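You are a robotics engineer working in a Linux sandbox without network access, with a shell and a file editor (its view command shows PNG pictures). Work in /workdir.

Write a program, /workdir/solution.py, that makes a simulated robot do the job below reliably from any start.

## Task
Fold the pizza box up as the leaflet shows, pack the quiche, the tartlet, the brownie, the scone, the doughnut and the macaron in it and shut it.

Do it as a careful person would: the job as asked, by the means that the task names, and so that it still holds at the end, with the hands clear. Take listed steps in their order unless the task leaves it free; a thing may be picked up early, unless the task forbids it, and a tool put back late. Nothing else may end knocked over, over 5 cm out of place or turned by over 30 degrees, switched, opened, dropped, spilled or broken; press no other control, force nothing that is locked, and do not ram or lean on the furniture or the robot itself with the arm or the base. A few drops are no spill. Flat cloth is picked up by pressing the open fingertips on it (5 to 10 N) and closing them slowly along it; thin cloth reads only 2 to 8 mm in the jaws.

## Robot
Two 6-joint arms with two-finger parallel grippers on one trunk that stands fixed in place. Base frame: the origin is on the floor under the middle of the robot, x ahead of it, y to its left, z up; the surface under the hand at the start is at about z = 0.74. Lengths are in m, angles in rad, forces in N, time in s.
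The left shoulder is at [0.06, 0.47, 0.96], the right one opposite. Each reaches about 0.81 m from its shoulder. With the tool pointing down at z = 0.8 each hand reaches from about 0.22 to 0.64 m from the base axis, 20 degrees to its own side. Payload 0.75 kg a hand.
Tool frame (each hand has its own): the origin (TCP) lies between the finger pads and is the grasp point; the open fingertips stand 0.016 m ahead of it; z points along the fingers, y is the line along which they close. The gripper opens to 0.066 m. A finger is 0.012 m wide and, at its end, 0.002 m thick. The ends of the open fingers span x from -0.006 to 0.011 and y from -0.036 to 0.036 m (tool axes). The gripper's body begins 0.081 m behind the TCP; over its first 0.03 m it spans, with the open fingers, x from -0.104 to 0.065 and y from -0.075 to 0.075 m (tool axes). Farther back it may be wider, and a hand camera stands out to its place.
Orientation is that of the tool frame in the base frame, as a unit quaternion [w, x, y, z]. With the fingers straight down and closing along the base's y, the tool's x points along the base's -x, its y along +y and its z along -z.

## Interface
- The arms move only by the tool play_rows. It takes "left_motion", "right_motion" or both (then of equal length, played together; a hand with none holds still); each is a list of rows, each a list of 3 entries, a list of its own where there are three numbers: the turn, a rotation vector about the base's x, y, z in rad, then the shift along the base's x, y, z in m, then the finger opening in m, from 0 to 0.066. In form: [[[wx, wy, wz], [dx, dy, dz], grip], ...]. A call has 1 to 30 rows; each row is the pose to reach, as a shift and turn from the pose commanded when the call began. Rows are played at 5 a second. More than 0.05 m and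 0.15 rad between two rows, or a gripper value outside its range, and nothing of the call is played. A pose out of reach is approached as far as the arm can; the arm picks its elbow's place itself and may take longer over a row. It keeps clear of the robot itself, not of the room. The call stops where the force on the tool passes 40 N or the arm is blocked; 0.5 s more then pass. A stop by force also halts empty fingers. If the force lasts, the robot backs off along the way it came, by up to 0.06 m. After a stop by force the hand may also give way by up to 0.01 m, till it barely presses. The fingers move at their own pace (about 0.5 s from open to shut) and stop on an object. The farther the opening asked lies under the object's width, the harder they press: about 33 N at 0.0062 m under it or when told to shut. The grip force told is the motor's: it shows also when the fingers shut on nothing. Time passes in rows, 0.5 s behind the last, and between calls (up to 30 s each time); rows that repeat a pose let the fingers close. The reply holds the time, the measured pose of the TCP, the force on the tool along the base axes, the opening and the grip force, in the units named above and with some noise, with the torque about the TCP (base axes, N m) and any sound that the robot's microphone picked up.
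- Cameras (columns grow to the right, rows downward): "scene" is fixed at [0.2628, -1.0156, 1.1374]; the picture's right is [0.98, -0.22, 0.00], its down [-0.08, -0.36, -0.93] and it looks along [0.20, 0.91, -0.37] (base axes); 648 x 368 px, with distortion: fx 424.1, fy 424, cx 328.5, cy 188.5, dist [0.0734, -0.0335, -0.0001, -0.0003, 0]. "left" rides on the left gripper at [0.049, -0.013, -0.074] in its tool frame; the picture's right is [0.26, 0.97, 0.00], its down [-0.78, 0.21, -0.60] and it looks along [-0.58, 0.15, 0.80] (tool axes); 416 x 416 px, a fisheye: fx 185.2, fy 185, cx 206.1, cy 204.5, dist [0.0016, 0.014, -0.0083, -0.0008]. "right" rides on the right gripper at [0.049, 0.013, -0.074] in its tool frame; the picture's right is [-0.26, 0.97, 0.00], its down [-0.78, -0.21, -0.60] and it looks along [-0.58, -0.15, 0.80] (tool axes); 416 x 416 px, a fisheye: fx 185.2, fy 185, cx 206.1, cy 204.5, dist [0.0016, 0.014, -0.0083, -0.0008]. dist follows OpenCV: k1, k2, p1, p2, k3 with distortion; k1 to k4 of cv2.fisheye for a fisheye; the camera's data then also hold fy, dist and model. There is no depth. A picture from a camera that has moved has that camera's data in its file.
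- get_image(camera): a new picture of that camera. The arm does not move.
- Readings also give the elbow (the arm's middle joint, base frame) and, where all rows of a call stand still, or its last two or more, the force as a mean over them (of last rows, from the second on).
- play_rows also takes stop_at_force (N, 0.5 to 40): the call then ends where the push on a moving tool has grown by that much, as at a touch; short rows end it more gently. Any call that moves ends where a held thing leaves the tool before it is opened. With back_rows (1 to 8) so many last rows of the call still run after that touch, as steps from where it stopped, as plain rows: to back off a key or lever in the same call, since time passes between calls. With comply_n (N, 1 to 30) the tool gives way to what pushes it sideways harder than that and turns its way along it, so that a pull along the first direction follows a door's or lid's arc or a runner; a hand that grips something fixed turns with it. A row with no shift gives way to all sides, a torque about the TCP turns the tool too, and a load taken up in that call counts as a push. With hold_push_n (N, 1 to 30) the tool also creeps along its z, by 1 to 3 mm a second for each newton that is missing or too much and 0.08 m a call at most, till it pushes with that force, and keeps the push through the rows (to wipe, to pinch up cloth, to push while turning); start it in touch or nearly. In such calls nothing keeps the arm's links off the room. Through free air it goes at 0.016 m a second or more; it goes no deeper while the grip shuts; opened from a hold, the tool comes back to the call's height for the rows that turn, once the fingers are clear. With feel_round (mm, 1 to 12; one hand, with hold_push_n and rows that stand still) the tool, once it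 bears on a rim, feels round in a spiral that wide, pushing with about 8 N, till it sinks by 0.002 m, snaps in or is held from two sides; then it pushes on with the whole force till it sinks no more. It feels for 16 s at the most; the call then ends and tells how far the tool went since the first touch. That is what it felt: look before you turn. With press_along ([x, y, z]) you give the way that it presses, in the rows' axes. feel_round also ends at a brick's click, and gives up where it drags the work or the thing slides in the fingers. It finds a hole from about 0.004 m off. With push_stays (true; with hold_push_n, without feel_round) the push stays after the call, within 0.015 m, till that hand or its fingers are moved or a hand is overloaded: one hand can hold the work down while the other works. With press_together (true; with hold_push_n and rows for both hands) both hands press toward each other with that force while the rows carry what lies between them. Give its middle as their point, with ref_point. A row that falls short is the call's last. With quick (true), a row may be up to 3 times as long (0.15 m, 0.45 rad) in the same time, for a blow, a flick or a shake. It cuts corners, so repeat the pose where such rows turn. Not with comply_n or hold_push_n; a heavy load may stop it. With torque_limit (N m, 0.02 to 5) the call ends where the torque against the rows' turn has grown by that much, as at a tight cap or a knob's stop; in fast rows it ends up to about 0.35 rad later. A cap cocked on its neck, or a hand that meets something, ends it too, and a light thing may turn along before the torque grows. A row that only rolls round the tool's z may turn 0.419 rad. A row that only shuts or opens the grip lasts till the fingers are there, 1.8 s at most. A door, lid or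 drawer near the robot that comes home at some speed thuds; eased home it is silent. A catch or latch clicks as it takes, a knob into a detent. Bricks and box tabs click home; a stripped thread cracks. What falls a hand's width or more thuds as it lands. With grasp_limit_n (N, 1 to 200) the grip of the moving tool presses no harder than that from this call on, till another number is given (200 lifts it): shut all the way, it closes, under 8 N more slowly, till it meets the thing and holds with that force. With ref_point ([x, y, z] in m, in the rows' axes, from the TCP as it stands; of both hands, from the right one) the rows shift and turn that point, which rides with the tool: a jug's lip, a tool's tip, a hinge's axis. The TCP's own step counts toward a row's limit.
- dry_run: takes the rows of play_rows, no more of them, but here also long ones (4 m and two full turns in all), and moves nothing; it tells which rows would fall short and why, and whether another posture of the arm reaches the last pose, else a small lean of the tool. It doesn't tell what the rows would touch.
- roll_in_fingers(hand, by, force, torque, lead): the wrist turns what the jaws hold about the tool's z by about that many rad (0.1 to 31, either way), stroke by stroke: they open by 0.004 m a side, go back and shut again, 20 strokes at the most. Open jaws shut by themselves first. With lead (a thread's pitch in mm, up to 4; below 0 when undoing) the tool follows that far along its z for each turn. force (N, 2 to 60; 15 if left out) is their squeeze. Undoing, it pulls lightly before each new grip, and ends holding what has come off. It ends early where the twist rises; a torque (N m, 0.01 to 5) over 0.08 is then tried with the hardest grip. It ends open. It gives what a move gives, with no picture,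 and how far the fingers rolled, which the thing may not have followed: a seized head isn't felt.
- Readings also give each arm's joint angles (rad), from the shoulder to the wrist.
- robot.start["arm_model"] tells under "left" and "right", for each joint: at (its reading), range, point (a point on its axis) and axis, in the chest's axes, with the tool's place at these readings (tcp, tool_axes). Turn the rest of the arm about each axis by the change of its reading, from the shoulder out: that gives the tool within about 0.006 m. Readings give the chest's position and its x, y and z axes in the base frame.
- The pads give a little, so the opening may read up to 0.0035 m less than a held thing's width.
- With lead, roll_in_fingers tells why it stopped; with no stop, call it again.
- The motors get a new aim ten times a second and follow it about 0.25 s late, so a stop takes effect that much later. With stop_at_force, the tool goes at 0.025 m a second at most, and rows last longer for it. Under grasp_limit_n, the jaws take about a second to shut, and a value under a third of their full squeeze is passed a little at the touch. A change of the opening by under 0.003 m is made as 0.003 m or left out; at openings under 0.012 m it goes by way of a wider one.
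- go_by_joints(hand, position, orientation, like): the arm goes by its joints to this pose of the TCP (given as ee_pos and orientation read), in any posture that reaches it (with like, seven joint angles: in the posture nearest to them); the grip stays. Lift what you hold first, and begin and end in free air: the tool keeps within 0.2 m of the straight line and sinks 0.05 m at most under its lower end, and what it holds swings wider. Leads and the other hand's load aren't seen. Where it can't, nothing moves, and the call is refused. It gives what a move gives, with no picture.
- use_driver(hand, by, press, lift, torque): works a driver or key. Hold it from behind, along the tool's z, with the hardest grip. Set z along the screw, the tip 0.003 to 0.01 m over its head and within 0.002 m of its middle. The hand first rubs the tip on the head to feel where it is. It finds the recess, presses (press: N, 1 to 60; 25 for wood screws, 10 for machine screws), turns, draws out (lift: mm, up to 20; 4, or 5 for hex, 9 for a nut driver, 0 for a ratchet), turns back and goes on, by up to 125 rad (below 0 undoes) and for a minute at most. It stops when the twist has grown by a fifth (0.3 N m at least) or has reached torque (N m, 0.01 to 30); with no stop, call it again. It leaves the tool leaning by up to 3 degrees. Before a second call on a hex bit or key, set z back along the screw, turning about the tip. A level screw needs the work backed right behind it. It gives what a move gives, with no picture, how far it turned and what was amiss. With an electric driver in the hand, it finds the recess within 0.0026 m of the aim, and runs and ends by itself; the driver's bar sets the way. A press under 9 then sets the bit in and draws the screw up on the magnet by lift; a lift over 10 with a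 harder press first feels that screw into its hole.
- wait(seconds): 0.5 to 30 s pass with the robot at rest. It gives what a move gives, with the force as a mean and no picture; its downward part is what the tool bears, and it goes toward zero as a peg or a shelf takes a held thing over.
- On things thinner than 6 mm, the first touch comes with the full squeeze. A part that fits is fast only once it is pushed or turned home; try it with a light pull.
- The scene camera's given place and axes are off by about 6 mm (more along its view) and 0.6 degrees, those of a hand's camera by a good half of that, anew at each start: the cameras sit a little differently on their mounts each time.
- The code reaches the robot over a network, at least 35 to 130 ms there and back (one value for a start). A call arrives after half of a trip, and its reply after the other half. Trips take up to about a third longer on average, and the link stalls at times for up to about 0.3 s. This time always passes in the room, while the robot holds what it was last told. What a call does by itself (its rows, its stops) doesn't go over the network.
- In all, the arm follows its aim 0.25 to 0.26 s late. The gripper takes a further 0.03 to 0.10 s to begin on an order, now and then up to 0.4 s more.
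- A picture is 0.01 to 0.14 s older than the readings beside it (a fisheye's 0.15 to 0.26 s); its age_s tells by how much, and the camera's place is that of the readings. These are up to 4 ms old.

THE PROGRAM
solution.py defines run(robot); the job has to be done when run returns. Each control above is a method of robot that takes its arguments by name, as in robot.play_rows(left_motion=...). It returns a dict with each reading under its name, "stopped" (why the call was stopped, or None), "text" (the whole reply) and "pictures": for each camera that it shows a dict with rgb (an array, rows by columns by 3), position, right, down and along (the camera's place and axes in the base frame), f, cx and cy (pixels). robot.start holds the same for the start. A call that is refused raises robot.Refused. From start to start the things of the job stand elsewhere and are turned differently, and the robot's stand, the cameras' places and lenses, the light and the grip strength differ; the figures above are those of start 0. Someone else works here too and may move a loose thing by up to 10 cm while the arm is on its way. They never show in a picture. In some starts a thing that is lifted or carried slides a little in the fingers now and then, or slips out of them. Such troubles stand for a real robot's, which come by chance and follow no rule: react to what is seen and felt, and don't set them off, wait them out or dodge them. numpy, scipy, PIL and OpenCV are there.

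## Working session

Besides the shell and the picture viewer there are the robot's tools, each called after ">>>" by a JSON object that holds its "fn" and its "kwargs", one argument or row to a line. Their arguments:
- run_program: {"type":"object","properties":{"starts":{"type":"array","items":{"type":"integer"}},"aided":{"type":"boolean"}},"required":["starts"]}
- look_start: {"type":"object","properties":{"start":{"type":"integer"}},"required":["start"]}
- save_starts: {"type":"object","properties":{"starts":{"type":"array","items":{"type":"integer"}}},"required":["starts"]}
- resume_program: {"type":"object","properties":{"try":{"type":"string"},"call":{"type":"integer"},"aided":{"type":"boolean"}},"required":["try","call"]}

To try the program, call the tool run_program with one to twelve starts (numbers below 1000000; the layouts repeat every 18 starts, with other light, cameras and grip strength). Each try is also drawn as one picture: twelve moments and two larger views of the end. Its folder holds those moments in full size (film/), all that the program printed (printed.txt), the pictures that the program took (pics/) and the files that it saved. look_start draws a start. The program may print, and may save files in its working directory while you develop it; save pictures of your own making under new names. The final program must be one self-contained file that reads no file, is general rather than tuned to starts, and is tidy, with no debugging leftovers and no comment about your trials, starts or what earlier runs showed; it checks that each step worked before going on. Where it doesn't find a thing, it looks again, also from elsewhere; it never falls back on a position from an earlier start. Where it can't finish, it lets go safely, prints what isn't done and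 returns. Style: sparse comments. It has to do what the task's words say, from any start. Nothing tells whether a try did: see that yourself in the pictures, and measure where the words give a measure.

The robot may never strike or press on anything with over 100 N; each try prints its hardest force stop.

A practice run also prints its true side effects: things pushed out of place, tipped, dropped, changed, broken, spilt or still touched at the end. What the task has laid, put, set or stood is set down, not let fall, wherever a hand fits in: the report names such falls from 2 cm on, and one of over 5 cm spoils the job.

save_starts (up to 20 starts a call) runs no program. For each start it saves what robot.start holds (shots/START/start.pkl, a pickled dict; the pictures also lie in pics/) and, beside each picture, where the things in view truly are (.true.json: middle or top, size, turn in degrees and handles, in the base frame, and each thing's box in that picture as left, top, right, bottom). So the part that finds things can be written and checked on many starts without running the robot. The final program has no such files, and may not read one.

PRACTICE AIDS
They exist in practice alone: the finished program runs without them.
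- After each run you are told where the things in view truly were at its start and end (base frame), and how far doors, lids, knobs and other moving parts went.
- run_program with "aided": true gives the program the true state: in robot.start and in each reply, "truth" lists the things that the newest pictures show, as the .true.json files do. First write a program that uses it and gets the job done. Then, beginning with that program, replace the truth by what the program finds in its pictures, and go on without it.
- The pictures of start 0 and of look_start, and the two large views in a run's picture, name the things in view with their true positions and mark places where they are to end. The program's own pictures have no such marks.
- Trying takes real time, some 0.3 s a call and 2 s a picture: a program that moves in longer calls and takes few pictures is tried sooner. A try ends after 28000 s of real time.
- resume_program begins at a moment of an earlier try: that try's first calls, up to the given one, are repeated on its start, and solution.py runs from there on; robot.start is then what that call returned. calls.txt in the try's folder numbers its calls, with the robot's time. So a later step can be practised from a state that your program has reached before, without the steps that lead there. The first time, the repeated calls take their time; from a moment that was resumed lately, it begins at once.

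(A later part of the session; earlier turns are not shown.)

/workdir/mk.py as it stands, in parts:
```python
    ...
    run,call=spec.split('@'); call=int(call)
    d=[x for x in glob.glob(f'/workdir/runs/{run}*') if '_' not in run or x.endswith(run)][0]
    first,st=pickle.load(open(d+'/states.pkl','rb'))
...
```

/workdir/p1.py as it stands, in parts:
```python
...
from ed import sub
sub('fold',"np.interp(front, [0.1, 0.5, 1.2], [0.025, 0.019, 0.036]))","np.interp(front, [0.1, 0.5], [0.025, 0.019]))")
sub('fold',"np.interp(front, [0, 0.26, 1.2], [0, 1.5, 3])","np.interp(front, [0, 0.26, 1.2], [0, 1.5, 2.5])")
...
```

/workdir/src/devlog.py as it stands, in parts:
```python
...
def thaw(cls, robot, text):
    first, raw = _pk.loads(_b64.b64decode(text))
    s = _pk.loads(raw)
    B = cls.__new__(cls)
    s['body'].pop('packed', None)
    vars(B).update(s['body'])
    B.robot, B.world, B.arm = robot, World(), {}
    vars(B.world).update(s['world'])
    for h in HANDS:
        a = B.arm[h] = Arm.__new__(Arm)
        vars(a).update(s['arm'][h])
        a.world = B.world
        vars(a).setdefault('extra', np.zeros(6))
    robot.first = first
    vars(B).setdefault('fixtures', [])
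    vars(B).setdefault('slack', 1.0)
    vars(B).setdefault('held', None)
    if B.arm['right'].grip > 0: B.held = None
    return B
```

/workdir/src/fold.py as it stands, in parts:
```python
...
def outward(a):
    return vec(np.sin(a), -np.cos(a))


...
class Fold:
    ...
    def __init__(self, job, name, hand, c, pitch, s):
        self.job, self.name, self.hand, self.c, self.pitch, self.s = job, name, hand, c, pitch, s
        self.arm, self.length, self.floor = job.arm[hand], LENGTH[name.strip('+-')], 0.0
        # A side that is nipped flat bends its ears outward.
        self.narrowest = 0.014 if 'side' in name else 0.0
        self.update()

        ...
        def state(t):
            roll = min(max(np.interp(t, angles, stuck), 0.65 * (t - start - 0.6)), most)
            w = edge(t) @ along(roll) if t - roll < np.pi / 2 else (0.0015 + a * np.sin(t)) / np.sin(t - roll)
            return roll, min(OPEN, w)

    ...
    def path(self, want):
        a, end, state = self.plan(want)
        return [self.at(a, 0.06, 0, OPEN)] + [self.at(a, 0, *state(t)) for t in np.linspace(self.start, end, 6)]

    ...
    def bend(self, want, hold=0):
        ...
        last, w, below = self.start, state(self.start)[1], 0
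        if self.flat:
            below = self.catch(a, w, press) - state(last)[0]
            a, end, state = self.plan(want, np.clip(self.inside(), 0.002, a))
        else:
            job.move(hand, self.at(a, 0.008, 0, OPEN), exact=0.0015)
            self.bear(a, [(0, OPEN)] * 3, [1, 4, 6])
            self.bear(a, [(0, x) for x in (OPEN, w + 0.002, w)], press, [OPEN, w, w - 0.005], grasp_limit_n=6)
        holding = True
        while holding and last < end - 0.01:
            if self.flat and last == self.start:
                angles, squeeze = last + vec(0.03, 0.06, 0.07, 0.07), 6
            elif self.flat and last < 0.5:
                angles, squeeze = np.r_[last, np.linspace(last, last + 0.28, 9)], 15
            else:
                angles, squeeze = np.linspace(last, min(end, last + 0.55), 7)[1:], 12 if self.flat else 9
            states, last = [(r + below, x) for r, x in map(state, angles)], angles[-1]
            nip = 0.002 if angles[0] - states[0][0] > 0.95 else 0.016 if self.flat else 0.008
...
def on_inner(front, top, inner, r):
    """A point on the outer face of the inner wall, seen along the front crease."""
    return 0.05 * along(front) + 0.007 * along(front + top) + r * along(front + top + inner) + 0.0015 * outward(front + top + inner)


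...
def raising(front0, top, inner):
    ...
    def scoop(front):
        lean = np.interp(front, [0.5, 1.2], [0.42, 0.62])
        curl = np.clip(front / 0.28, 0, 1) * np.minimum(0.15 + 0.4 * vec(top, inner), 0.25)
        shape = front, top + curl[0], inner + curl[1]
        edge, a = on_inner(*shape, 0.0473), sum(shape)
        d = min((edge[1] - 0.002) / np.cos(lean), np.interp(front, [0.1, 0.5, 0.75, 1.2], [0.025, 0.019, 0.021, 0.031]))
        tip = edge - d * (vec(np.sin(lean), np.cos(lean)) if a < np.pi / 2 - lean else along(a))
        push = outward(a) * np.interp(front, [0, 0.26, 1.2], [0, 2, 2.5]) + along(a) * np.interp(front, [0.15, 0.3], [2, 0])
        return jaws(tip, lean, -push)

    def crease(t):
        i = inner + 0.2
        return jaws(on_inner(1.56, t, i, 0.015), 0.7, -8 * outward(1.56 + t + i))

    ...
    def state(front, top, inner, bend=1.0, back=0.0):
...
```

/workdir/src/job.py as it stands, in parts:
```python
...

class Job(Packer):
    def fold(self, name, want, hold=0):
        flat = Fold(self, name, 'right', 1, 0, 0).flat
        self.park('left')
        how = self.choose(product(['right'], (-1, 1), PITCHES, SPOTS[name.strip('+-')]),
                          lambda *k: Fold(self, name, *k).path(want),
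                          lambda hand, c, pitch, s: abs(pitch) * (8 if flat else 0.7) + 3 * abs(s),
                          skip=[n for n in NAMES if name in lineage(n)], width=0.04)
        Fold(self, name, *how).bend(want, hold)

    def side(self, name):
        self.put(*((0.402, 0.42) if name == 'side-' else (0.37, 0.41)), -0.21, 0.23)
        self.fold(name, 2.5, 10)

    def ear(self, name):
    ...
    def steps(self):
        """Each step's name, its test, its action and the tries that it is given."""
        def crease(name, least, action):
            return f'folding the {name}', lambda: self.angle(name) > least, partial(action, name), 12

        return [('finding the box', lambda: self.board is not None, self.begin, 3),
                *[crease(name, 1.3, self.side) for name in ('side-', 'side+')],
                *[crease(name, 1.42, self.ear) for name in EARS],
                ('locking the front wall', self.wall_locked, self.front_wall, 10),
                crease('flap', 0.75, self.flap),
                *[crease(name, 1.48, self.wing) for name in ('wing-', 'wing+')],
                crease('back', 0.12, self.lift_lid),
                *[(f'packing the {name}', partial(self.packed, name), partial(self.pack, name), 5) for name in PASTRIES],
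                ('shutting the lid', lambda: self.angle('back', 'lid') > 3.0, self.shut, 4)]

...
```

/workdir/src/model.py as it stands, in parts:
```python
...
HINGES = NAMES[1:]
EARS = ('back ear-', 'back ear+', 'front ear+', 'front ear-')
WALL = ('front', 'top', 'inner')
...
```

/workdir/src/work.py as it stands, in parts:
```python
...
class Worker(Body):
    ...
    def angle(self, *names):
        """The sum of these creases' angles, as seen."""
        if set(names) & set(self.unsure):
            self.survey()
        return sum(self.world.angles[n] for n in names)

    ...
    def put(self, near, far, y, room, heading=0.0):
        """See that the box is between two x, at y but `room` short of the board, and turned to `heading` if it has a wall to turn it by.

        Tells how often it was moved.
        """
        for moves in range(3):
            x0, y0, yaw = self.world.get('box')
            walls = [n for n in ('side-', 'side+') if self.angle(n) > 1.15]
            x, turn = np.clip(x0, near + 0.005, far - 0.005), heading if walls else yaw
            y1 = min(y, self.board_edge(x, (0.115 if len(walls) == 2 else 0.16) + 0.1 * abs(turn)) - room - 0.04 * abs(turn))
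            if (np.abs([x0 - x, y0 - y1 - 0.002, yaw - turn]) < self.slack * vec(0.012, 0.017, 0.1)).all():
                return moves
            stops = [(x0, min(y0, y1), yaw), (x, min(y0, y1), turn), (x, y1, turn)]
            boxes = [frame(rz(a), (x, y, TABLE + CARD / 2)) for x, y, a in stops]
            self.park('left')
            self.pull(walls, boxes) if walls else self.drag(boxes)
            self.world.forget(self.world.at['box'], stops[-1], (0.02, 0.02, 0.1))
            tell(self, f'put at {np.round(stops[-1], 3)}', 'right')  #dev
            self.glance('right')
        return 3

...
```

```bash
cd /workdir && python3 - <<'E'
import sys
sys.path.insert(0,'/workdir'); from ed import sub
sub('fold','''on_inner(1.56, t, i, 0.015), 0.7, -8 * outward''','''on_inner(1.56, t, i, np.interp(t, [0.3, 1.0], [0.027, 0.022])), 0.7, -7 * outward''')
sub('fold','''np.interp(front, [0.1, 0.5, 0.75, 1.2], [0.025, 0.019, 0.021, 0.031]))''','''np.interp(front, [0.1, 0.5], [0.025, 0.019]))''')
sub('fold','''        # A side that is nipped flat bends its ears outward.
        self.narrowest = 0.014 if 'side' in name else 0.0
''','')
sub('fold','''        holding = True
''','''        # A side that is nipped flat bends its ears outward.
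        holding, narrowest = True, max(0.0125, state(want)[1] - 0.002) if 'side' in self.name else 0.0
''')
s=open('/workdir/src/fold.py').read().replace('self.narrowest','narrowest'); open('/workdir/src/fold.py','w').write(s)
sub('job','''        self.fold(name, 2.5, 10)
''','''        self.fold(name, 2.53 + 0.06 * self.touch_ups[name], 3)
        self.touch_ups[name] += self.angle(name) > 1.2

    def upright(self, name):
        return self.angle(name) > 1.48 - 0.04 * self.touch_ups[name]
''')
sub('job','''                *[crease(name, 1.3, self.side) for name in ('side-', 'side+')],''','''                *[(f'folding the {name}', partial(self.upright, name), partial(self.side, name), 12) for name in SIDES],''')
sub('job','''class Job(Packer):
''','''class Job(Packer):
    def __init__(self, robot):
        super().__init__(robot)
        self.touch_ups = dict.fromkeys(SIDES, 0)

''')
sub('model','''EARS = (''','''SIDES = ('side-', 'side+')
EARS = (''')
sub('work','''[n for n in ('side-', 'side+') if''','''[n for n in SIDES if''')
sub('devlog','''    vars(B).setdefault('held', None)
''','''    vars(B).setdefault('held', None)
    vars(B).setdefault('touch_ups', dict.fromkeys(SIDES, 3))
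''')
E
cat src/pack.py src/run.py; cat sm.sh; ./mk.py main
```

```text
PACKING = 0.335, 0.352, -0.055, 0.12
PLACES = {name: vec(u, v) for name, (v, u) in zip(PASTRIES, product((-0.058, -0.005, 0.049), (0.036, -0.036)))}
CARRY = TABLE + 0.062


def grasp(point, heading, tilt):
    """The tool round a pastry that stands at `point`, with its fingers pointing down and toward `heading`."""
    out = rz(heading) @ EX
    R = aim(out * np.sin(tilt) - EZ * np.cos(tilt), -out)
    return held(R, point + 0.0115 * EZ, vec(0.003, 0, 0.011))


def carried(T, point):
    return raised(T, CARRY - point[2])


class Packer(Worker):
    """Finding the pastries and setting them in the box with the left hand."""

    def floor(self, point):
        for T, shape, z in ((self.world.box, PANELS['base'][3], TABLE + CARD), (self.board, BOARD, BOARD_TOP)):
            if beyond(apply(inv(T), [point]), shape)[0] < 0:
                return z
        return TABLE

    def sight(self, view, name, near, span):
        """Note where a pastry stands, if this picture shows it within `span` of `near`."""
        self.food.pop(name, None)
        for span in (span, 0.0):
            score, near, turn = find_pastry(view, self.world.camera(view), name, vec(*near[:2], self.floor(near)), span,
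                                            [point for point, _ in self.food.values()])
        spotted(self, name, (score, near, turn))  #dev
        if score > 0.7:
            self.food[name] = near, turn
        return name in self.food

    def find_food(self, names):
        """Look at the board, the box and the table round them, till these pastries are found."""
        board, box = self.board[:3, 3], self.world.box[:3, 3]
        points = [board, box, (board + box) / 2] + [board + 0.13 * rz(a) @ EX for a in (0, 1.57, 3.14)]
        self.park('right')
        for point in points:
            for _, T in self.vantages(['left'], point, 0.21, 0.2)[:1]:
                self.travel('left', T, OPEN)
                view = self.calibrate(self.picture('left'))
                if point is board:
                    self.board = find_board(self.world, [view])
                if point is box:
                    self.study(view)
                names = [name for name in names if not self.sight(view, name, point, 0.12)]
                self.obstruct()
            if not names:
                return
        raise Trouble('not found: ' + ', '.join(names))

    def in_box(self, name):
        return apply(inv(self.world.box), self.food[name][0])[:2]

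    def packed(self, name, slack=0.015):
        if name not in self.food:
            self.find_food([n for n in PASTRIES if n not in self.food])
        return np.linalg.norm(self.in_box(name) - self.place_for(name)) < slack and np.abs(self.in_box(name)).max() < 0.07

    def place_for(self, name):
        """The pastry's place in the box, or the nearest that is free."""
        places = np.array(list(product(np.linspace(-0.036, 0.036, 13), np.linspace(-0.062, 0.052, 39))))
        costs = np.linalg.norm(places - PLACES[name], axis=1)
        for other in set(self.food) - {name}:
            apart = np.linalg.norm((places - self.in_box(other)) * (0.85, 1), axis=1)
            costs += 20 * (PASTRIES[name][0] + PASTRIES[other][0] + 0.003 - apart).clip(0)
        return places[costs.argmin()]

    def pack(self, name):
        arm, wide = self.arm['left'], 2 * PASTRIES[name][0] + 0.009

        def place():
            return apply(self.world.box, (*self.place_for(name), CARD / 2))

        def setting(hand, spin, tilt):
            T = grasp(place(), self.world.get('box')[2] - np.pi / 2 + spin, tilt)
            return [carried(T, place()), raised(T, 0.025), raised(T, 0.001)]

        def taking(hand, heading, tilt):
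            point, turn = self.food[name]
            T = grasp(point, heading + wrap(4 * (turn - heading)) / 4 * (name == 'brownie'), tilt)
            return [carried(T, point), raised(T, 0.025), T]

        self.put(*PACKING)
        self.park('right')
        self.obstruct(name)
        tilts = np.arange(0, 0.76, 0.075)
        to = self.choose(product(['left'], (0, 0.15, 0.3), tilts), setting, lambda hand, spin, tilt: spin + 0.3 * tilt, width=wide, tips=0)
        out = np.arctan2(*(self.food[name][0] - SHOULDER['left'])[1::-1])
        how = self.choose(product(['left'], out + np.arange(-1.2, 1.21, 0.3), tilts), taking,
                          lambda hand, heading, tilt: 0.3 * abs(heading - out) + 8 * (tilt - to[2])**2, tips=0)
        self.travel('left', taking(*how)[0], OPEN)
        point = self.food[name][0]
        if not self.sight(self.calibrate(self.picture('left')), name, point, 0.0) or np.linalg.norm(self.food[name][0] - point) > 0.025:
            raise Trouble('it has moved')
        (above, _, T), point = taking(*how), self.food.pop(name)[0]
        self.move('left', above)
        self.move('left', T, step=0.015, exact=0.002)
        self.play('left', [T] * 9, 0.0, grasp_limit_n=3.5)
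        tell(self, 'gripped', 'left')  #dev
        try:
            self.carry(line(T, above, 0.012) + line(above, setting(*to)[0], 0.025))
            self.look('left')
            self.set_down(*setting(*to)[::2])
        except Trouble:
            for _ in range(3):
                with suppress(Trouble):
                    if arm.grip == 0:
                        self.set_down(above, T)
            raise
        view = self.picture('left')
        self.study(view)
        self.sight(view, name, place(), 0.03)

    def carry(self, poses):
        if self.arm['left'].width > 0.03:
            self.play('left', poses, free=True, carrying=True)
        if self.arm['left'].width <= 0.03:
            raise Trouble('it has slipped from the fingers')

    def set_down(self, above, T):
        arm = self.arm['left']
        self.carry(through([arm.goal, raised(arm.goal, above[2, 3] - arm.goal[2, 3]), above], 0.02))
        self.carry(line(above, T, 0.012) + [T])
        tell(self, 'set', 'left')  #dev
        self.play('left', [T] * 4 + line(T, raised(above, 0.02), 0.015), min(OPEN, arm.width + 0.009), free=True)


def run(robot):
    left = Job(robot).work()
    print('Not done: ' + ', '.join(left) if left else 'The box is folded, packed and shut.')
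#!/bin/bash
# summary of steps
for d in runs/$1*; do echo "## $d"; awk '/ == /{n=$0; sub(/^[0-9]+ == ([a-z]+ing the )?/,"",n); sub(/:.*/,"",n); if(n!=l){if(l!="")printf "%s x%d @%d; ",l,c,f; l=n;c=0;f=$1} c++} END{printf "%s x%d @%d\n",l,c,f}' $d/log.txt; grep -v '^[0-9 ]' $d/log.txt | grep -v '^travel\|^refused' | cut -c1-110 | sort | uniq -c | head -${2:-12}; grep -c '^  stop' $d/log.txt; done
```

```bash
cd /workdir && ls && wc -l src/*.py && cat mk.py && cat sm.sh lg.sh
```

```text
__pycache__
an1.py
an10.py
an11.py
an12.py
an2.py
an3.py
an4.py
an5.py
an6.py
an7.py
an8.py
an9.py
core.py
deck.pkl
dv.py
ed.py
fin.py
fit0.pkl
fit0.py
fit1.pkl
fit1.py
geo.py
kin.py
lay.py
lg.sh
lib.py
map1.py
mk.py
p1.py
pics
runs
shots
sm.sh
solution.py
src
st.sh
start0
t1.py
t10.py
t11.py
t12.py
t13.py
t14.py
t15.py
t16.py
t17.py
t18.py
t19.py
t2.py
t20.py
t21.py
t22.py
t23.py
t24.py
t25.py
t26.py
t27.py
t28.py
t29.py
t3.py
t30.py
t31.py
t32.py
t33.py
t34.py
t35.py
t36.py
t37.py
t38.py
t39.py
t4.py
t40.py
t41.py
t5.py
t6.py
t7.py
t8.py
t9.py
v
wl.sh
   285 src/arm.py
   129 src/arm_v1.py
   198 src/arm_v2.py
   169 src/base.py
    86 src/dev.py
    59 src/devlog.py
    11 src/e10.py
    22 src/e11.py
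     7 src/e12.py
    23 src/e13.py
    20 src/e14.py
    18 src/e15.py
    24 src/e16.py
     6 src/e17.py
    13 src/e18.py
     9 src/e19.py
     6 src/e20.py
     9 src/e21.py
    26 src/e22.py
    16 src/e23.py
    13 src/e24.py
    13 src/e25.py
    16 src/e26.py
     6 src/e27.py
    16 src/e28.py
    20 src/e29.py
     7 src/e30.py
     6 src/e31.py
    37 src/e32.py
    28 src/e33.py
    37 src/e34.py
    47 src/exp1.py
    45 src/exp2.py
    26 src/exp3.py
    26 src/exp4.py
    33 src/exp5.py
    29 src/exp6.py
    70 src/exp7.py
    73 src/exp8.py
    25 src/exp9.py
   121 src/f1.py
    75 src/f2.py
     7 src/f3.py
    92 src/f4.py
   113 src/f5.py
   160 src/f6.py
   244 src/fold.py
   244 src/fold_v1.py
   259 src/fold_v2.py
    62 src/food.py
   369 src/job.py
   332 src/job_v1.py
   341 src/job_v2.py
     7 src/m2.py
    21 src/m3.py
     6 src/m4.py
     5 src/main.py
   109 src/model.py
   132 src/pack.py
     5 src/run.py
   456 src/track.py
   273 src/track_v1.py
   395 src/track_v2.py
   285 src/work.py
     5 src/x1.py
     8 src/x2.py
  5835 total
#!/usr/bin/env python3
import sys,glob,pickle,base64,py_compile
args=[a for a in sys.argv[1:] if '@' not in a]; res={}
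for spec in [a for a in sys.argv[1:] if '@' in a]:
    run,call=spec.split('@'); call=int(call)
    d=[x for x in glob.glob(f'/workdir/runs/{run}*') if '_' not in run or x.endswith(run)][0]
    first,st=pickle.load(open(d+'/states.pkl','rb'))
    log=pickle.load(open(d+'/log.pkl','rb'))
    if log[call-first][0]=='play_rows' and call-1 in st:
        a,b=pickle.loads(st[call]),pickle.loads(st[call-1])
        for h in a['arm']:
            for k in ('way','wanted','goal','load','grip','extra'): a['arm'][h][k]=b['arm'][h][k]
        st[call]=pickle.dumps(a)
    r=[e[2] for e in log[:call-first+1] if 'left_ee_pos' in e[2]][-1]
    res[(*map(float,r['left_ee_pos']),*map(float,r['right_ee_pos']))]=base64.b64encode(pickle.dumps((call,st[call]))).decode(); print(d,call,[k for k in r if 'time' in k or 'clock' in k])
src=''.join(open(f'/workdir/src/{n}.py').read() for n in ['base','model','track','food','arm','work','fold','pack','job','devlog','dev']+args)
open('/workdir/solution.py','w').write(src+f'\n\nRESUME = {res!r}\n')
py_compile.compile('/workdir/solution.py',doraise=True)
#!/bin/bash
# summary of steps
for d in runs/$1*; do echo "## $d"; awk '/ == /{n=$0; sub(/^[0-9]+ == ([a-z]+ing the )?/,"",n); sub(/:.*/,"",n); if(n!=l){if(l!="")printf "%s x%d @%d; ",l,c,f; l=n;c=0;f=$1} c++} END{printf "%s x%d @%d\n",l,c,f}' $d/log.txt; grep -v '^[0-9 ]' $d/log.txt | grep -v '^travel\|^refused' | cut -c1-110 | sort | uniq -c | head -${2:-12}; grep -c '^  stop' $d/log.txt; done
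#!/bin/bash
# lg.sh RUN[_start] [from] [to]
f=$(ls -d runs/$1* | head -1)/log.txt
grep -v "^[0-9]* look . [0-9./]* e([-0-9,]*):$" $f | awk -v a=${2:-0} -v b=${3:-99999} '{ if ($1 ~ /^[0-9]+$/) c=$1; if (c>=a && c<=b) print }' | cut -c1-${W:-150}
```

>>> {"fn": "run_program", "kwargs": {
  "starts": [1,5,6,9],
  "aided": true
}}

```text
start 1: the program ran to its end; ended at 861 s after 540 calls; force stops 0; side effects: none; picture: runs/096_start1/film.png
truly, at the start (base frame, m): pizza box middle [0.509, -0.207, 0.741], turned -167.0 degrees; quiche middle [0.398, 0.144, 0.759], turned -12.0 degrees; pizza box inside top [0.51, -0.208, 0.743], turned -167.0 degrees; tartlet middle [0.478, 0.127, 0.759], turned -12.0 degrees; brownie middle [0.415, 0.224, 0.76], turned -12.0 degrees; scone middle [0.495, 0.207, 0.763], turned -12.0 degrees; doughnut middle [0.433, 0.304, 0.761], turned -12.0 degrees; macaron middle [0.513, 0.287, 0.761], turned -12.0 degrees; pastry board middle [0.455, 0.216, 0.745], turned -12.0 degrees; pizza box right front ear middle [0.362, -0.11, 0.741], turned to -0.0 degrees (shut 90.0, open 0.0); pizza box right side middle [0.391, -0.234, 0.741], turned to 0.0 degrees (shut 90.0, open 0.0); pizza box inner wall middle [0.468, -0.028, 0.741], turned to 0.0 degrees (shut 90.0, open 0.0); pizza box wall top middle [0.474, -0.055, 0.741], turned to -0.0 degrees (shut 90.0, open 0.0); pizza box front wall middle [0.48, -0.083, 0.741], turned to -0.0 degrees (shut 90.0, open 0.0); pizza box right back ear middle [0.42, -0.357, 0.741], turned to 0.0 degrees (shut 90.0, open 0.0)
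truly, at the end (base frame, m): pizza box middle [0.546, -0.375, 0.741], turned 113.0 degrees; quiche middle [0.398, 0.144, 0.759], turned -12.0 degrees; pizza box inside top [0.545, -0.375, 0.743], turned 113.0 degrees; tartlet middle [0.478, 0.127, 0.759], turned -12.0 degrees; brownie middle [0.415, 0.224, 0.76], turned -12.0 degrees; scone middle [0.495, 0.207, 0.763], turned -12.0 degrees; doughnut middle [0.433, 0.304, 0.761], turned -12.0 degrees; macaron middle [0.513, 0.287, 0.761], turned -12.0 degrees; pizza box right lid wing middle [0.272, -0.374, 0.751], turned to 28.9 degrees (shut 90.0, open 0.0); pizza box right back ear middle [0.428, -0.351, 0.767], turned to 87.5 degrees (shut 90.0, open 0.0); pizza box lid middle [0.319, -0.473, 0.741], turned to -0.0 degrees (shut 90.0, open 0.0); pizza box lid flap middle [0.219, -0.516, 0.758], turned to 52.8 degrees (shut 90.0, open 0.0); pizza box back wall middle [0.43, -0.425, 0.742], turned to 0.0 degrees (shut 90.0, open 0.0); pastry board middle [0.455, 0.216, 0.745], turned -12.0 degrees; pizza box right side middle [0.508, -0.286, 0.767], turned to 89.2 degrees (shut 90.0, open 0.0); pizza box left back ear middle [0.482, -0.477, 0.767], turned to 87.2 degrees (shut 90.0, open 0.0)
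truly, parts that move: pizza box right front ear turns from 90 (shut) to 0 (open) degrees: -0 at the start, -9.4 to 172 on the way, 89.6 at the end; pizza box right side turns from 90 (shut) to 0 (open) degrees: 0 at the start, 0 to 139.1 on the way, 89.2 at the end; pizza box inner wall turns from 90 (shut) to 0 (open) degrees: 0 at the start, 0 to 109.4 on the way, 89.8 at the end; pizza box wall top turns from 90 (shut) to 0 (open) degrees: -0 at the start, -0.3 to 96.7 on the way, 89.3 at the end; pizza box front wall turns from 90 (shut) to 0 (open) degrees: -0 at the start, -0 to 91.1 on the way, 89.4 at the end; pizza box right back ear turns from 90 (shut) to 0 (open) degrees: 0 at the start, -9.4 to 172 on the way, 87.5 at the end; pizza box back wall turns from 90 (shut) to 0 (open) degrees: -0 at the start, -3 to 1.6 on the way, 0 at the end; pizza box left side turns from 90 (shut) to 0 (open) degrees: 0 at the start, 0 to 136.6 on the way, 89.2 at the end

  q1 = lean - np.arccos((UPPER**2 + d * d - FORE**2) / (2 * UPPER * d)) - BEND
solution.py:108: RuntimeWarning: invalid value encountered in arccos
  q2 = np.pi - np.arccos((UPPER**2 + FORE**2 - d * d) / (2 * UPPER * FORE)) + BEND
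540 calls, cpu 95
  wall (160, 90.0, 81.0, 100.0) (72, 21.0, 49.0, 22.0)
  stop right in row 3 (right hand): the held thing left the tool;
  doubts {'side-': (89, 89)}
Traceback (most recent call last):
  File "solution.py", line 2240, in run
    job(robot)
    ~~~^^^^^^^
  File "solution.py", line 2261, in job
    print('LEFT', B.work()[:1])
                  ~~~~~~^^
  File "solution.py", line 2107, in work
    left = list(dropwhile(lambda step: self.attempt(*step), self.steps()))
  File "solution.py", line 2107, in <lambda>
    left = list(dropwhile(lambda step: self.attempt(*step), self.steps()))
                                       ~~~~~~~~~~~~^^^^^^^
  File "solution.py", line 1229, in attempt
    action()
    ~~~~~~^^
  File "solution.py", line 1965, in wing
    self.fold(name, 3.1)
    ~~~~~~~~~^^^^^^^^^^^
  File "solution.py", line 1760, in fold
    Fold(self, name, *how).bend(want, hold)
    ~~~~~~~~~~~~~~~~~~~~~~~~~~~^^^^^^^^^^^^
  File "solution.py", line 1500, in bend
    job.glance(hand)
    ~~~~~~~~~~^^^^^^
  File "solution.py", line 1165, in glance
    self.survey()
    ~~~~~~~~~~~^^
  File "solution.py", line 1194, in survey
    self.discover([self.picture(c) for c in ('scene', 'right', 'left')])
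    ~~~~~~~~~~~~~^^^^^^^^^^^^^^^^^^^^^^^^^^^^^^^^^^^^^^^^^^^^^^^^^^^^^^^
  File "solution.py", line 1202, in discover
    if sum(self.study(view, (0, 0.08)) for view in views) < 2:
       ~~~^^^^^^^^^^^^^^^^^^^^^^^^^^^^^^^^^^^^^^^^^^^^^^^
  File "solution.py", line 1202, in <genexpr>
    if sum(self.study(view, (0, 0.08)) for view in views) < 2:
           ~~~~~~~~~~^^^^^^^^^^^^^^^^^
  File "solution.py", line 1133, in study
    score, settled = world.fit(view, self.unsure, span)
                     ~~~~~~~~~^^^^^^^^^^^^^^^^^^^^^^^^^
  File "solution.py", line 624, in fit
    self.see(view, unsure=guesses)
    ~~~~~~~~^^^^^^^^^^^^^^^^^^^^^^
  File "solution.py", line 568, in see
    self.update(measure, len(reaches))
    ~~~~~~~~~~~^^^^^^^^^^^^^^^^^^^^^^^
  File "solution.py", line 497, in update
    r, H, sigma, scale = measure(k)
                         ~~~~~~~^^^
  File "solution.py", line 565, in measure
    found &= steady[panel]
ValueError: operands could not be broadcast together with shapes (0,) (2,) (0,)

start 5: the program ran to its end; ended at 1428 s after 876 calls; force stops 0; side effects: none; picture: runs/096_start5/film.png
truly, at the start (base frame, m): pizza box middle [0.439, -0.247, 0.741], turned -169.0 degrees; quiche middle [0.44, 0.303, 0.759], turned -122.0 degrees; pizza box inside top [0.44, -0.249, 0.743], turned -169.0 degrees; tartlet middle [0.397, 0.233, 0.759], turned -122.0 degrees; brownie middle [0.51, 0.26, 0.76], turned -122.0 degrees; scone middle [0.467, 0.19, 0.763], turned -122.0 degrees; doughnut middle [0.58, 0.217, 0.761], turned -122.0 degrees; macaron middle [0.537, 0.147, 0.761], turned -122.0 degrees; pizza box right front ear middle [0.295, -0.146, 0.741], turned to -0.0 degrees (shut 90.0, open 0.0); pizza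 box wall top middle [0.409, -0.095, 0.741], turned to -0.0 degrees (shut 90.0, open 0.0); pizza box inner wall middle [0.404, -0.067, 0.741], turned to 0.0 degrees (shut 90.0, open 0.0); pizza box front wall middle [0.415, -0.123, 0.741], turned to -0.0 degrees (shut 90.0, open 0.0); pastry board middle [0.489, 0.225, 0.745], turned -122.0 degrees; pizza box right side middle [0.32, -0.271, 0.741], turned to 0.0 degrees (shut 90.0, open 0.0); pizza box left front ear middle [0.534, -0.098, 0.741], turned to -0.0 degrees (shut 90.0, open 0.0); pizza box left side middle [0.559, -0.223, 0.741], turned to 0.0 degrees (shut 90.0, open 0.0)
truly, at the end (base frame, m): pizza box inside top [0.335, -0.044, 0.743], turned 180.0 degrees; pizza box right back ear middle [0.266, -0.14, 0.767], turned to 89.5 degrees (shut 90.0, open 0.0); pizza box back wall middle [0.335, -0.145, 0.767], turned to 87.6 degrees (shut 90.0, open 0.0); pizza box lid middle [0.335, -0.049, 0.788], turned to 94.4 degrees (shut 90.0, open 0.0); pastry board middle [0.489, 0.225, 0.745], turned -122.0 degrees; pizza box wall top middle [0.336, 0.056, 0.792], turned to 89.7 degrees (shut 90.0, open 0.0); pizza box right lid wing middle [0.243, -0.046, 0.768], turned to 87.9 degrees (shut 90.0, open 0.0); pizza box right front ear middle [0.268, 0.056, 0.767], turned to 89.6 degrees (shut 90.0, open 0.0); pizza box right side middle [0.239, -0.042, 0.767], turned to 89.6 degrees (shut 90.0, open 0.0); pizza box front wall middle [0.336, 0.06, 0.767], turned to 89.4 degrees (shut 90.0, open 0.0); pizza box inner wall middle [0.336, 0.052, 0.767], turned to 89.5 degrees (shut 90.0, open 0.0); pizza box lid flap middle [0.336, 0.048, 0.764], turned to 85.4 degrees (shut 90.0, open 0.0); pizza box left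 side middle [0.432, -0.043, 0.767], turned to 89.6 degrees (shut 90.0, open 0.0)
truly, parts that move: pizza box right front ear turns from 90 (shut) to 0 (open) degrees: -0 at the start, -9.6 to 170.1 on the way, 89.6 at the end; pizza box wall top turns from 90 (shut) to 0 (open) degrees: -0 at the start, -0.3 to 96.7 on the way, 89.7 at the end; pizza box inner wall turns from 90 (shut) to 0 (open) degrees: 0 at the start, 0 to 108.9 on the way, 89.5 at the end; pizza box front wall turns from 90 (shut) to 0 (open) degrees: -0 at the start, -0 to 91.2 on the way, 89.4 at the end; pizza box right side turns from 90 (shut) to 0 (open) degrees: 0 at the start, 0 to 139.2 on the way, 89.6 at the end; pizza box left front ear turns from 90 (shut) to 0 (open) degrees: -0 at the start, -1.6 to 172 on the way, 89.6 at the end; pizza box left side turns from 90 (shut) to 0 (open) degrees: 0 at the start, 0 to 135.1 on the way, 89.6 at the end; pizza box back wall turns from 90 (shut) to 0 (open) degrees: -0 at the start, -2.9 to 90.5 on the way, 87.6 at the end
876 calls, cpu 153
  touch 3
  doubts {'wing-': (84, 84), 'side-': (84, 84), 'back': (17, 17)}
  doubts {'side-': (85, 85)}
LEFT []

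start 6: the program ran to its end; ended at 1321 s after 789 calls; force stops 0; side effects: none; picture: runs/096_start6/film.png
truly, at the start (base frame, m): pizza box middle [0.497, -0.192, 0.741], turned -169.0 degrees; quiche middle [0.533, 0.101, 0.759], turned 4.0 degrees; pizza box inside top [0.497, -0.193, 0.743], turned -169.0 degrees; tartlet middle [0.615, 0.106, 0.759], turned 4.0 degrees; brownie middle [0.528, 0.183, 0.76], turned 4.0 degrees; scone middle [0.61, 0.188, 0.763], turned 4.0 degrees; doughnut middle [0.523, 0.265, 0.761], turned 4.0 degrees; macaron middle [0.604, 0.27, 0.761], turned 4.0 degrees; pizza box right front ear middle [0.353, -0.09, 0.741], turned to -0.0 degrees (shut 90.0, open 0.0); pizza box front wall middle [0.472, -0.067, 0.741], turned to -0.0 degrees (shut 90.0, open 0.0); pizza box wall top middle [0.467, -0.039, 0.741], turned to -0.0 degrees (shut 90.0, open 0.0); pizza box right side middle [0.378, -0.215, 0.741], turned to 0.0 degrees (shut 90.0, open 0.0); pizza box inner wall middle [0.461, -0.012, 0.741], turned to 0.0 degrees (shut 90.0, open 0.0); pizza box left front ear middle [0.591, -0.043, 0.741], turned to -0.0 degrees (shut 90.0, open 0.0); pizza box right back ear middle [0.402, -0.339, 0.741], turned to 0.0 degrees (shut 90.0, open 0.0); pastry board middle [0.569, 0.185, 0.745], turned 4.0 degrees
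truly, at the end (base frame, m): pizza box middle [0.345, -0.043, 0.741], turned 178.0 degrees; pizza box inside top [0.345, -0.045, 0.743], turned 178.0 degrees; pizza box right back ear middle [0.274, -0.139, 0.767], turned to 89.4 degrees (shut 90.0, open 0.0); pizza box back wall middle [0.342, -0.145, 0.767], turned to 87.6 degrees (shut 90.0, open 0.0); pizza box wall top middle [0.348, 0.056, 0.791], turned to 90.6 degrees (shut 90.0, open 0.0); pizza box right front ear middle [0.281, 0.058, 0.767], turned to 89.6 degrees (shut 90.0, open 0.0); pizza box lid middle [0.345, -0.05, 0.788], turned to 94.3 degrees (shut 90.0, open 0.0); pizza box front wall middle [0.348, 0.059, 0.767], turned to 89.4 degrees (shut 90.0, open 0.0); pizza box inner wall middle [0.348, 0.052, 0.767], turned to 88.6 degrees (shut 90.0, open 0.0); pizza box right lid wing middle [0.256, -0.045, 0.769], turned to 98.3 degrees (shut 90.0, open 0.0); pizza box lid flap middle [0.348, 0.047, 0.764], turned to 85.4 degrees (shut 90.0, open 0.0); pizza box right side middle [0.249, -0.04, 0.767], turned to 89.6 degrees (shut 90.0, open 0.0); pizza box left side middle [0.442, -0.046, 0.767], turned to 89.6 degrees (shut 90.0, open 0.0); pastry board middle [0.569, 0.185, 0.745], turned 4.0 degrees
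truly, parts that move: pizza box right front ear turns from 90 (shut) to 0 (open) degrees: -0 at the start, -9.2 to 172 on the way, 89.6 at the end; pizza box front wall turns from 90 (shut) to 0 (open) degrees: -0 at the start, -0.5 to 91 on the way, 89.4 at the end; pizza box wall top turns from 90 (shut) to 0 (open) degrees: -0 at the start, -0.3 to 97.1 on the way, 90.6 at the end; pizza box right side turns from 90 (shut) to 0 (open) degrees: 0 at the start, 0 to 139 on the way, 89.6 at the end; pizza box inner wall turns from 90 (shut) to 0 (open) degrees: 0 at the start, -0.1 to 109 on the way, 88.6 at the end; pizza box left front ear turns from 90 (shut) to 0 (open) degrees: -0 at the start, -5.4 to 172 on the way, 89.6 at the end; pizza box right back ear turns from 90 (shut) to 0 (open) degrees: 0 at the start, -9.2 to 172 on the way, 89.4 at the end; pizza box left side turns from 90 (shut) to 0 (open) degrees: 0 at the start, 0 to 137.2 on the way, 89.6 at the end
789 calls, cpu 124
  stop right in row 3 (right hand): the held thing left the tool;
  doubts {'side-': (87, 87), 'wing+': (100, 100)}
  doubts {'side-': (89, 89)}
LEFT []

start 9: the program ran to its end; ended at 1300 s after 822 calls; force stops 1, the hardest at 40 N; side effects: none; picture: runs/096_start9/film.png
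truly, at the start (base frame, m): pizza box middle [0.45, -0.124, 0.741], turned -176.0 degrees; quiche middle [0.623, 0.323, 0.759], turned 153.0 degrees; pizza box inside top [0.45, -0.126, 0.743], turned -176.0 degrees; tartlet middle [0.551, 0.361, 0.759], turned 153.0 degrees; brownie middle [0.586, 0.25, 0.76], turned 153.0 degrees; scone middle [0.513, 0.288, 0.763], turned 153.0 degrees; doughnut middle [0.548, 0.177, 0.761], turned 153.0 degrees; macaron middle [0.475, 0.215, 0.761], turned 153.0 degrees; pizza box right side middle [0.328, -0.133, 0.741], turned to 0.0 degrees (shut 90.0, open 0.0); pizza box right front ear middle [0.319, -0.006, 0.741], turned to -0.0 degrees (shut 90.0, open 0.0); pizza box front wall middle [0.44, 0.002, 0.741], turned to -0.0 degrees (shut 90.0, open 0.0); pizza box wall top middle [0.438, 0.03, 0.741], turned to -0.0 degrees (shut 90.0, open 0.0); pizza box inner wall middle [0.436, 0.058, 0.741], turned to 0.0 degrees (shut 90.0, open 0.0); pizza box right back ear middle [0.338, -0.259, 0.741], turned to 0.0 degrees (shut 90.0, open 0.0); pizza box back wall middle [0.459, -0.251, 0.741], turned to -0.0 degrees (shut 90.0, open 0.0); pizza box left side middle [0.571, -0.116, 0.741], turned to 0.0 degrees (shut 90.0, open 0.0)
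truly, at the end (base frame, m): pizza box middle [0.348, -0.043, 0.741], turned 179.0 degrees; pizza box inside top [0.348, -0.045, 0.743], turned 179.0 degrees; pizza box back wall middle [0.347, -0.146, 0.767], turned to 87.6 degrees (shut 90.0, open 0.0); pizza box wall top middle [0.349, 0.055, 0.792], turned to 88.8 degrees (shut 90.0, open 0.0); pizza box right front ear middle [0.282, 0.056, 0.767], turned to 89.6 degrees (shut 90.0, open 0.0); pizza box front wall middle [0.349, 0.059, 0.767], turned to 89.4 degrees (shut 90.0, open 0.0); pizza box lid middle [0.348, -0.05, 0.788], turned to 94.3 degrees (shut 90.0, open 0.0); pizza box inner wall middle [0.349, 0.051, 0.767], turned to 90.3 degrees (shut 90.0, open 0.0); pizza box lid flap middle [0.349, 0.047, 0.764], turned to 85.4 degrees (shut 90.0, open 0.0); pizza box right lid wing middle [0.258, -0.047, 0.768], turned to 94.0 degrees (shut 90.0, open 0.0); pastry board middle [0.549, 0.269, 0.745], turned 153.0 degrees; pizza box right side middle [0.252, -0.042, 0.767], turned to 89.6 degrees (shut 90.0, open 0.0); pizza box left lid wing middle [0.439, -0.049, 0.768], turned to 94.0 degrees (shut 90.0, open 0.0); pizza box left side middle [0.445, -0.044, 0.767], turned to 89.6 degrees (shut 90.0, open 0.0)
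truly, parts that move: pizza box right side turns from 90 (shut) to 0 (open) degrees: 0 at the start, 0 to 139.3 on the way, 89.6 at the end; pizza box right front ear turns from 90 (shut) to 0 (open) degrees: -0 at the start, -10 to 171.3 on the way, 89.6 at the end; pizza box front wall turns from 90 (shut) to 0 (open) degrees: -0 at the start, -0 to 91.3 on the way, 89.4 at the end; pizza box wall top turns from 90 (shut) to 0 (open) degrees: -0 at the start, -0.2 to 97.8 on the way, 88.8 at the end; pizza box inner wall turns from 90 (shut) to 0 (open) degrees: 0 at the start, 0 to 109.6 on the way, 90.3 at the end; pizza box right back ear turns from 90 (shut) to 0 (open) degrees: 0 at the start, -9.9 to 172 on the way, 89.5 at the end; pizza box back wall turns from 90 (shut) to 0 (open) degrees: -0 at the start, -2 to 90.5 on the way, 87.6 at the end; pizza box left side turns from 90 (shut) to 0 (open) degrees: 0 at the start, 0 to 135.6 on the way, 89.6 at the end
822 calls, cpu 124
  doubts {'side-': (88, 88)}
  doubts {'wing+': (94, 94), 'side-': (89, 89), 'back': (11, 11)}
  stop left in row 3 (left hand): the held thing left the tool; 
LEFT []
```

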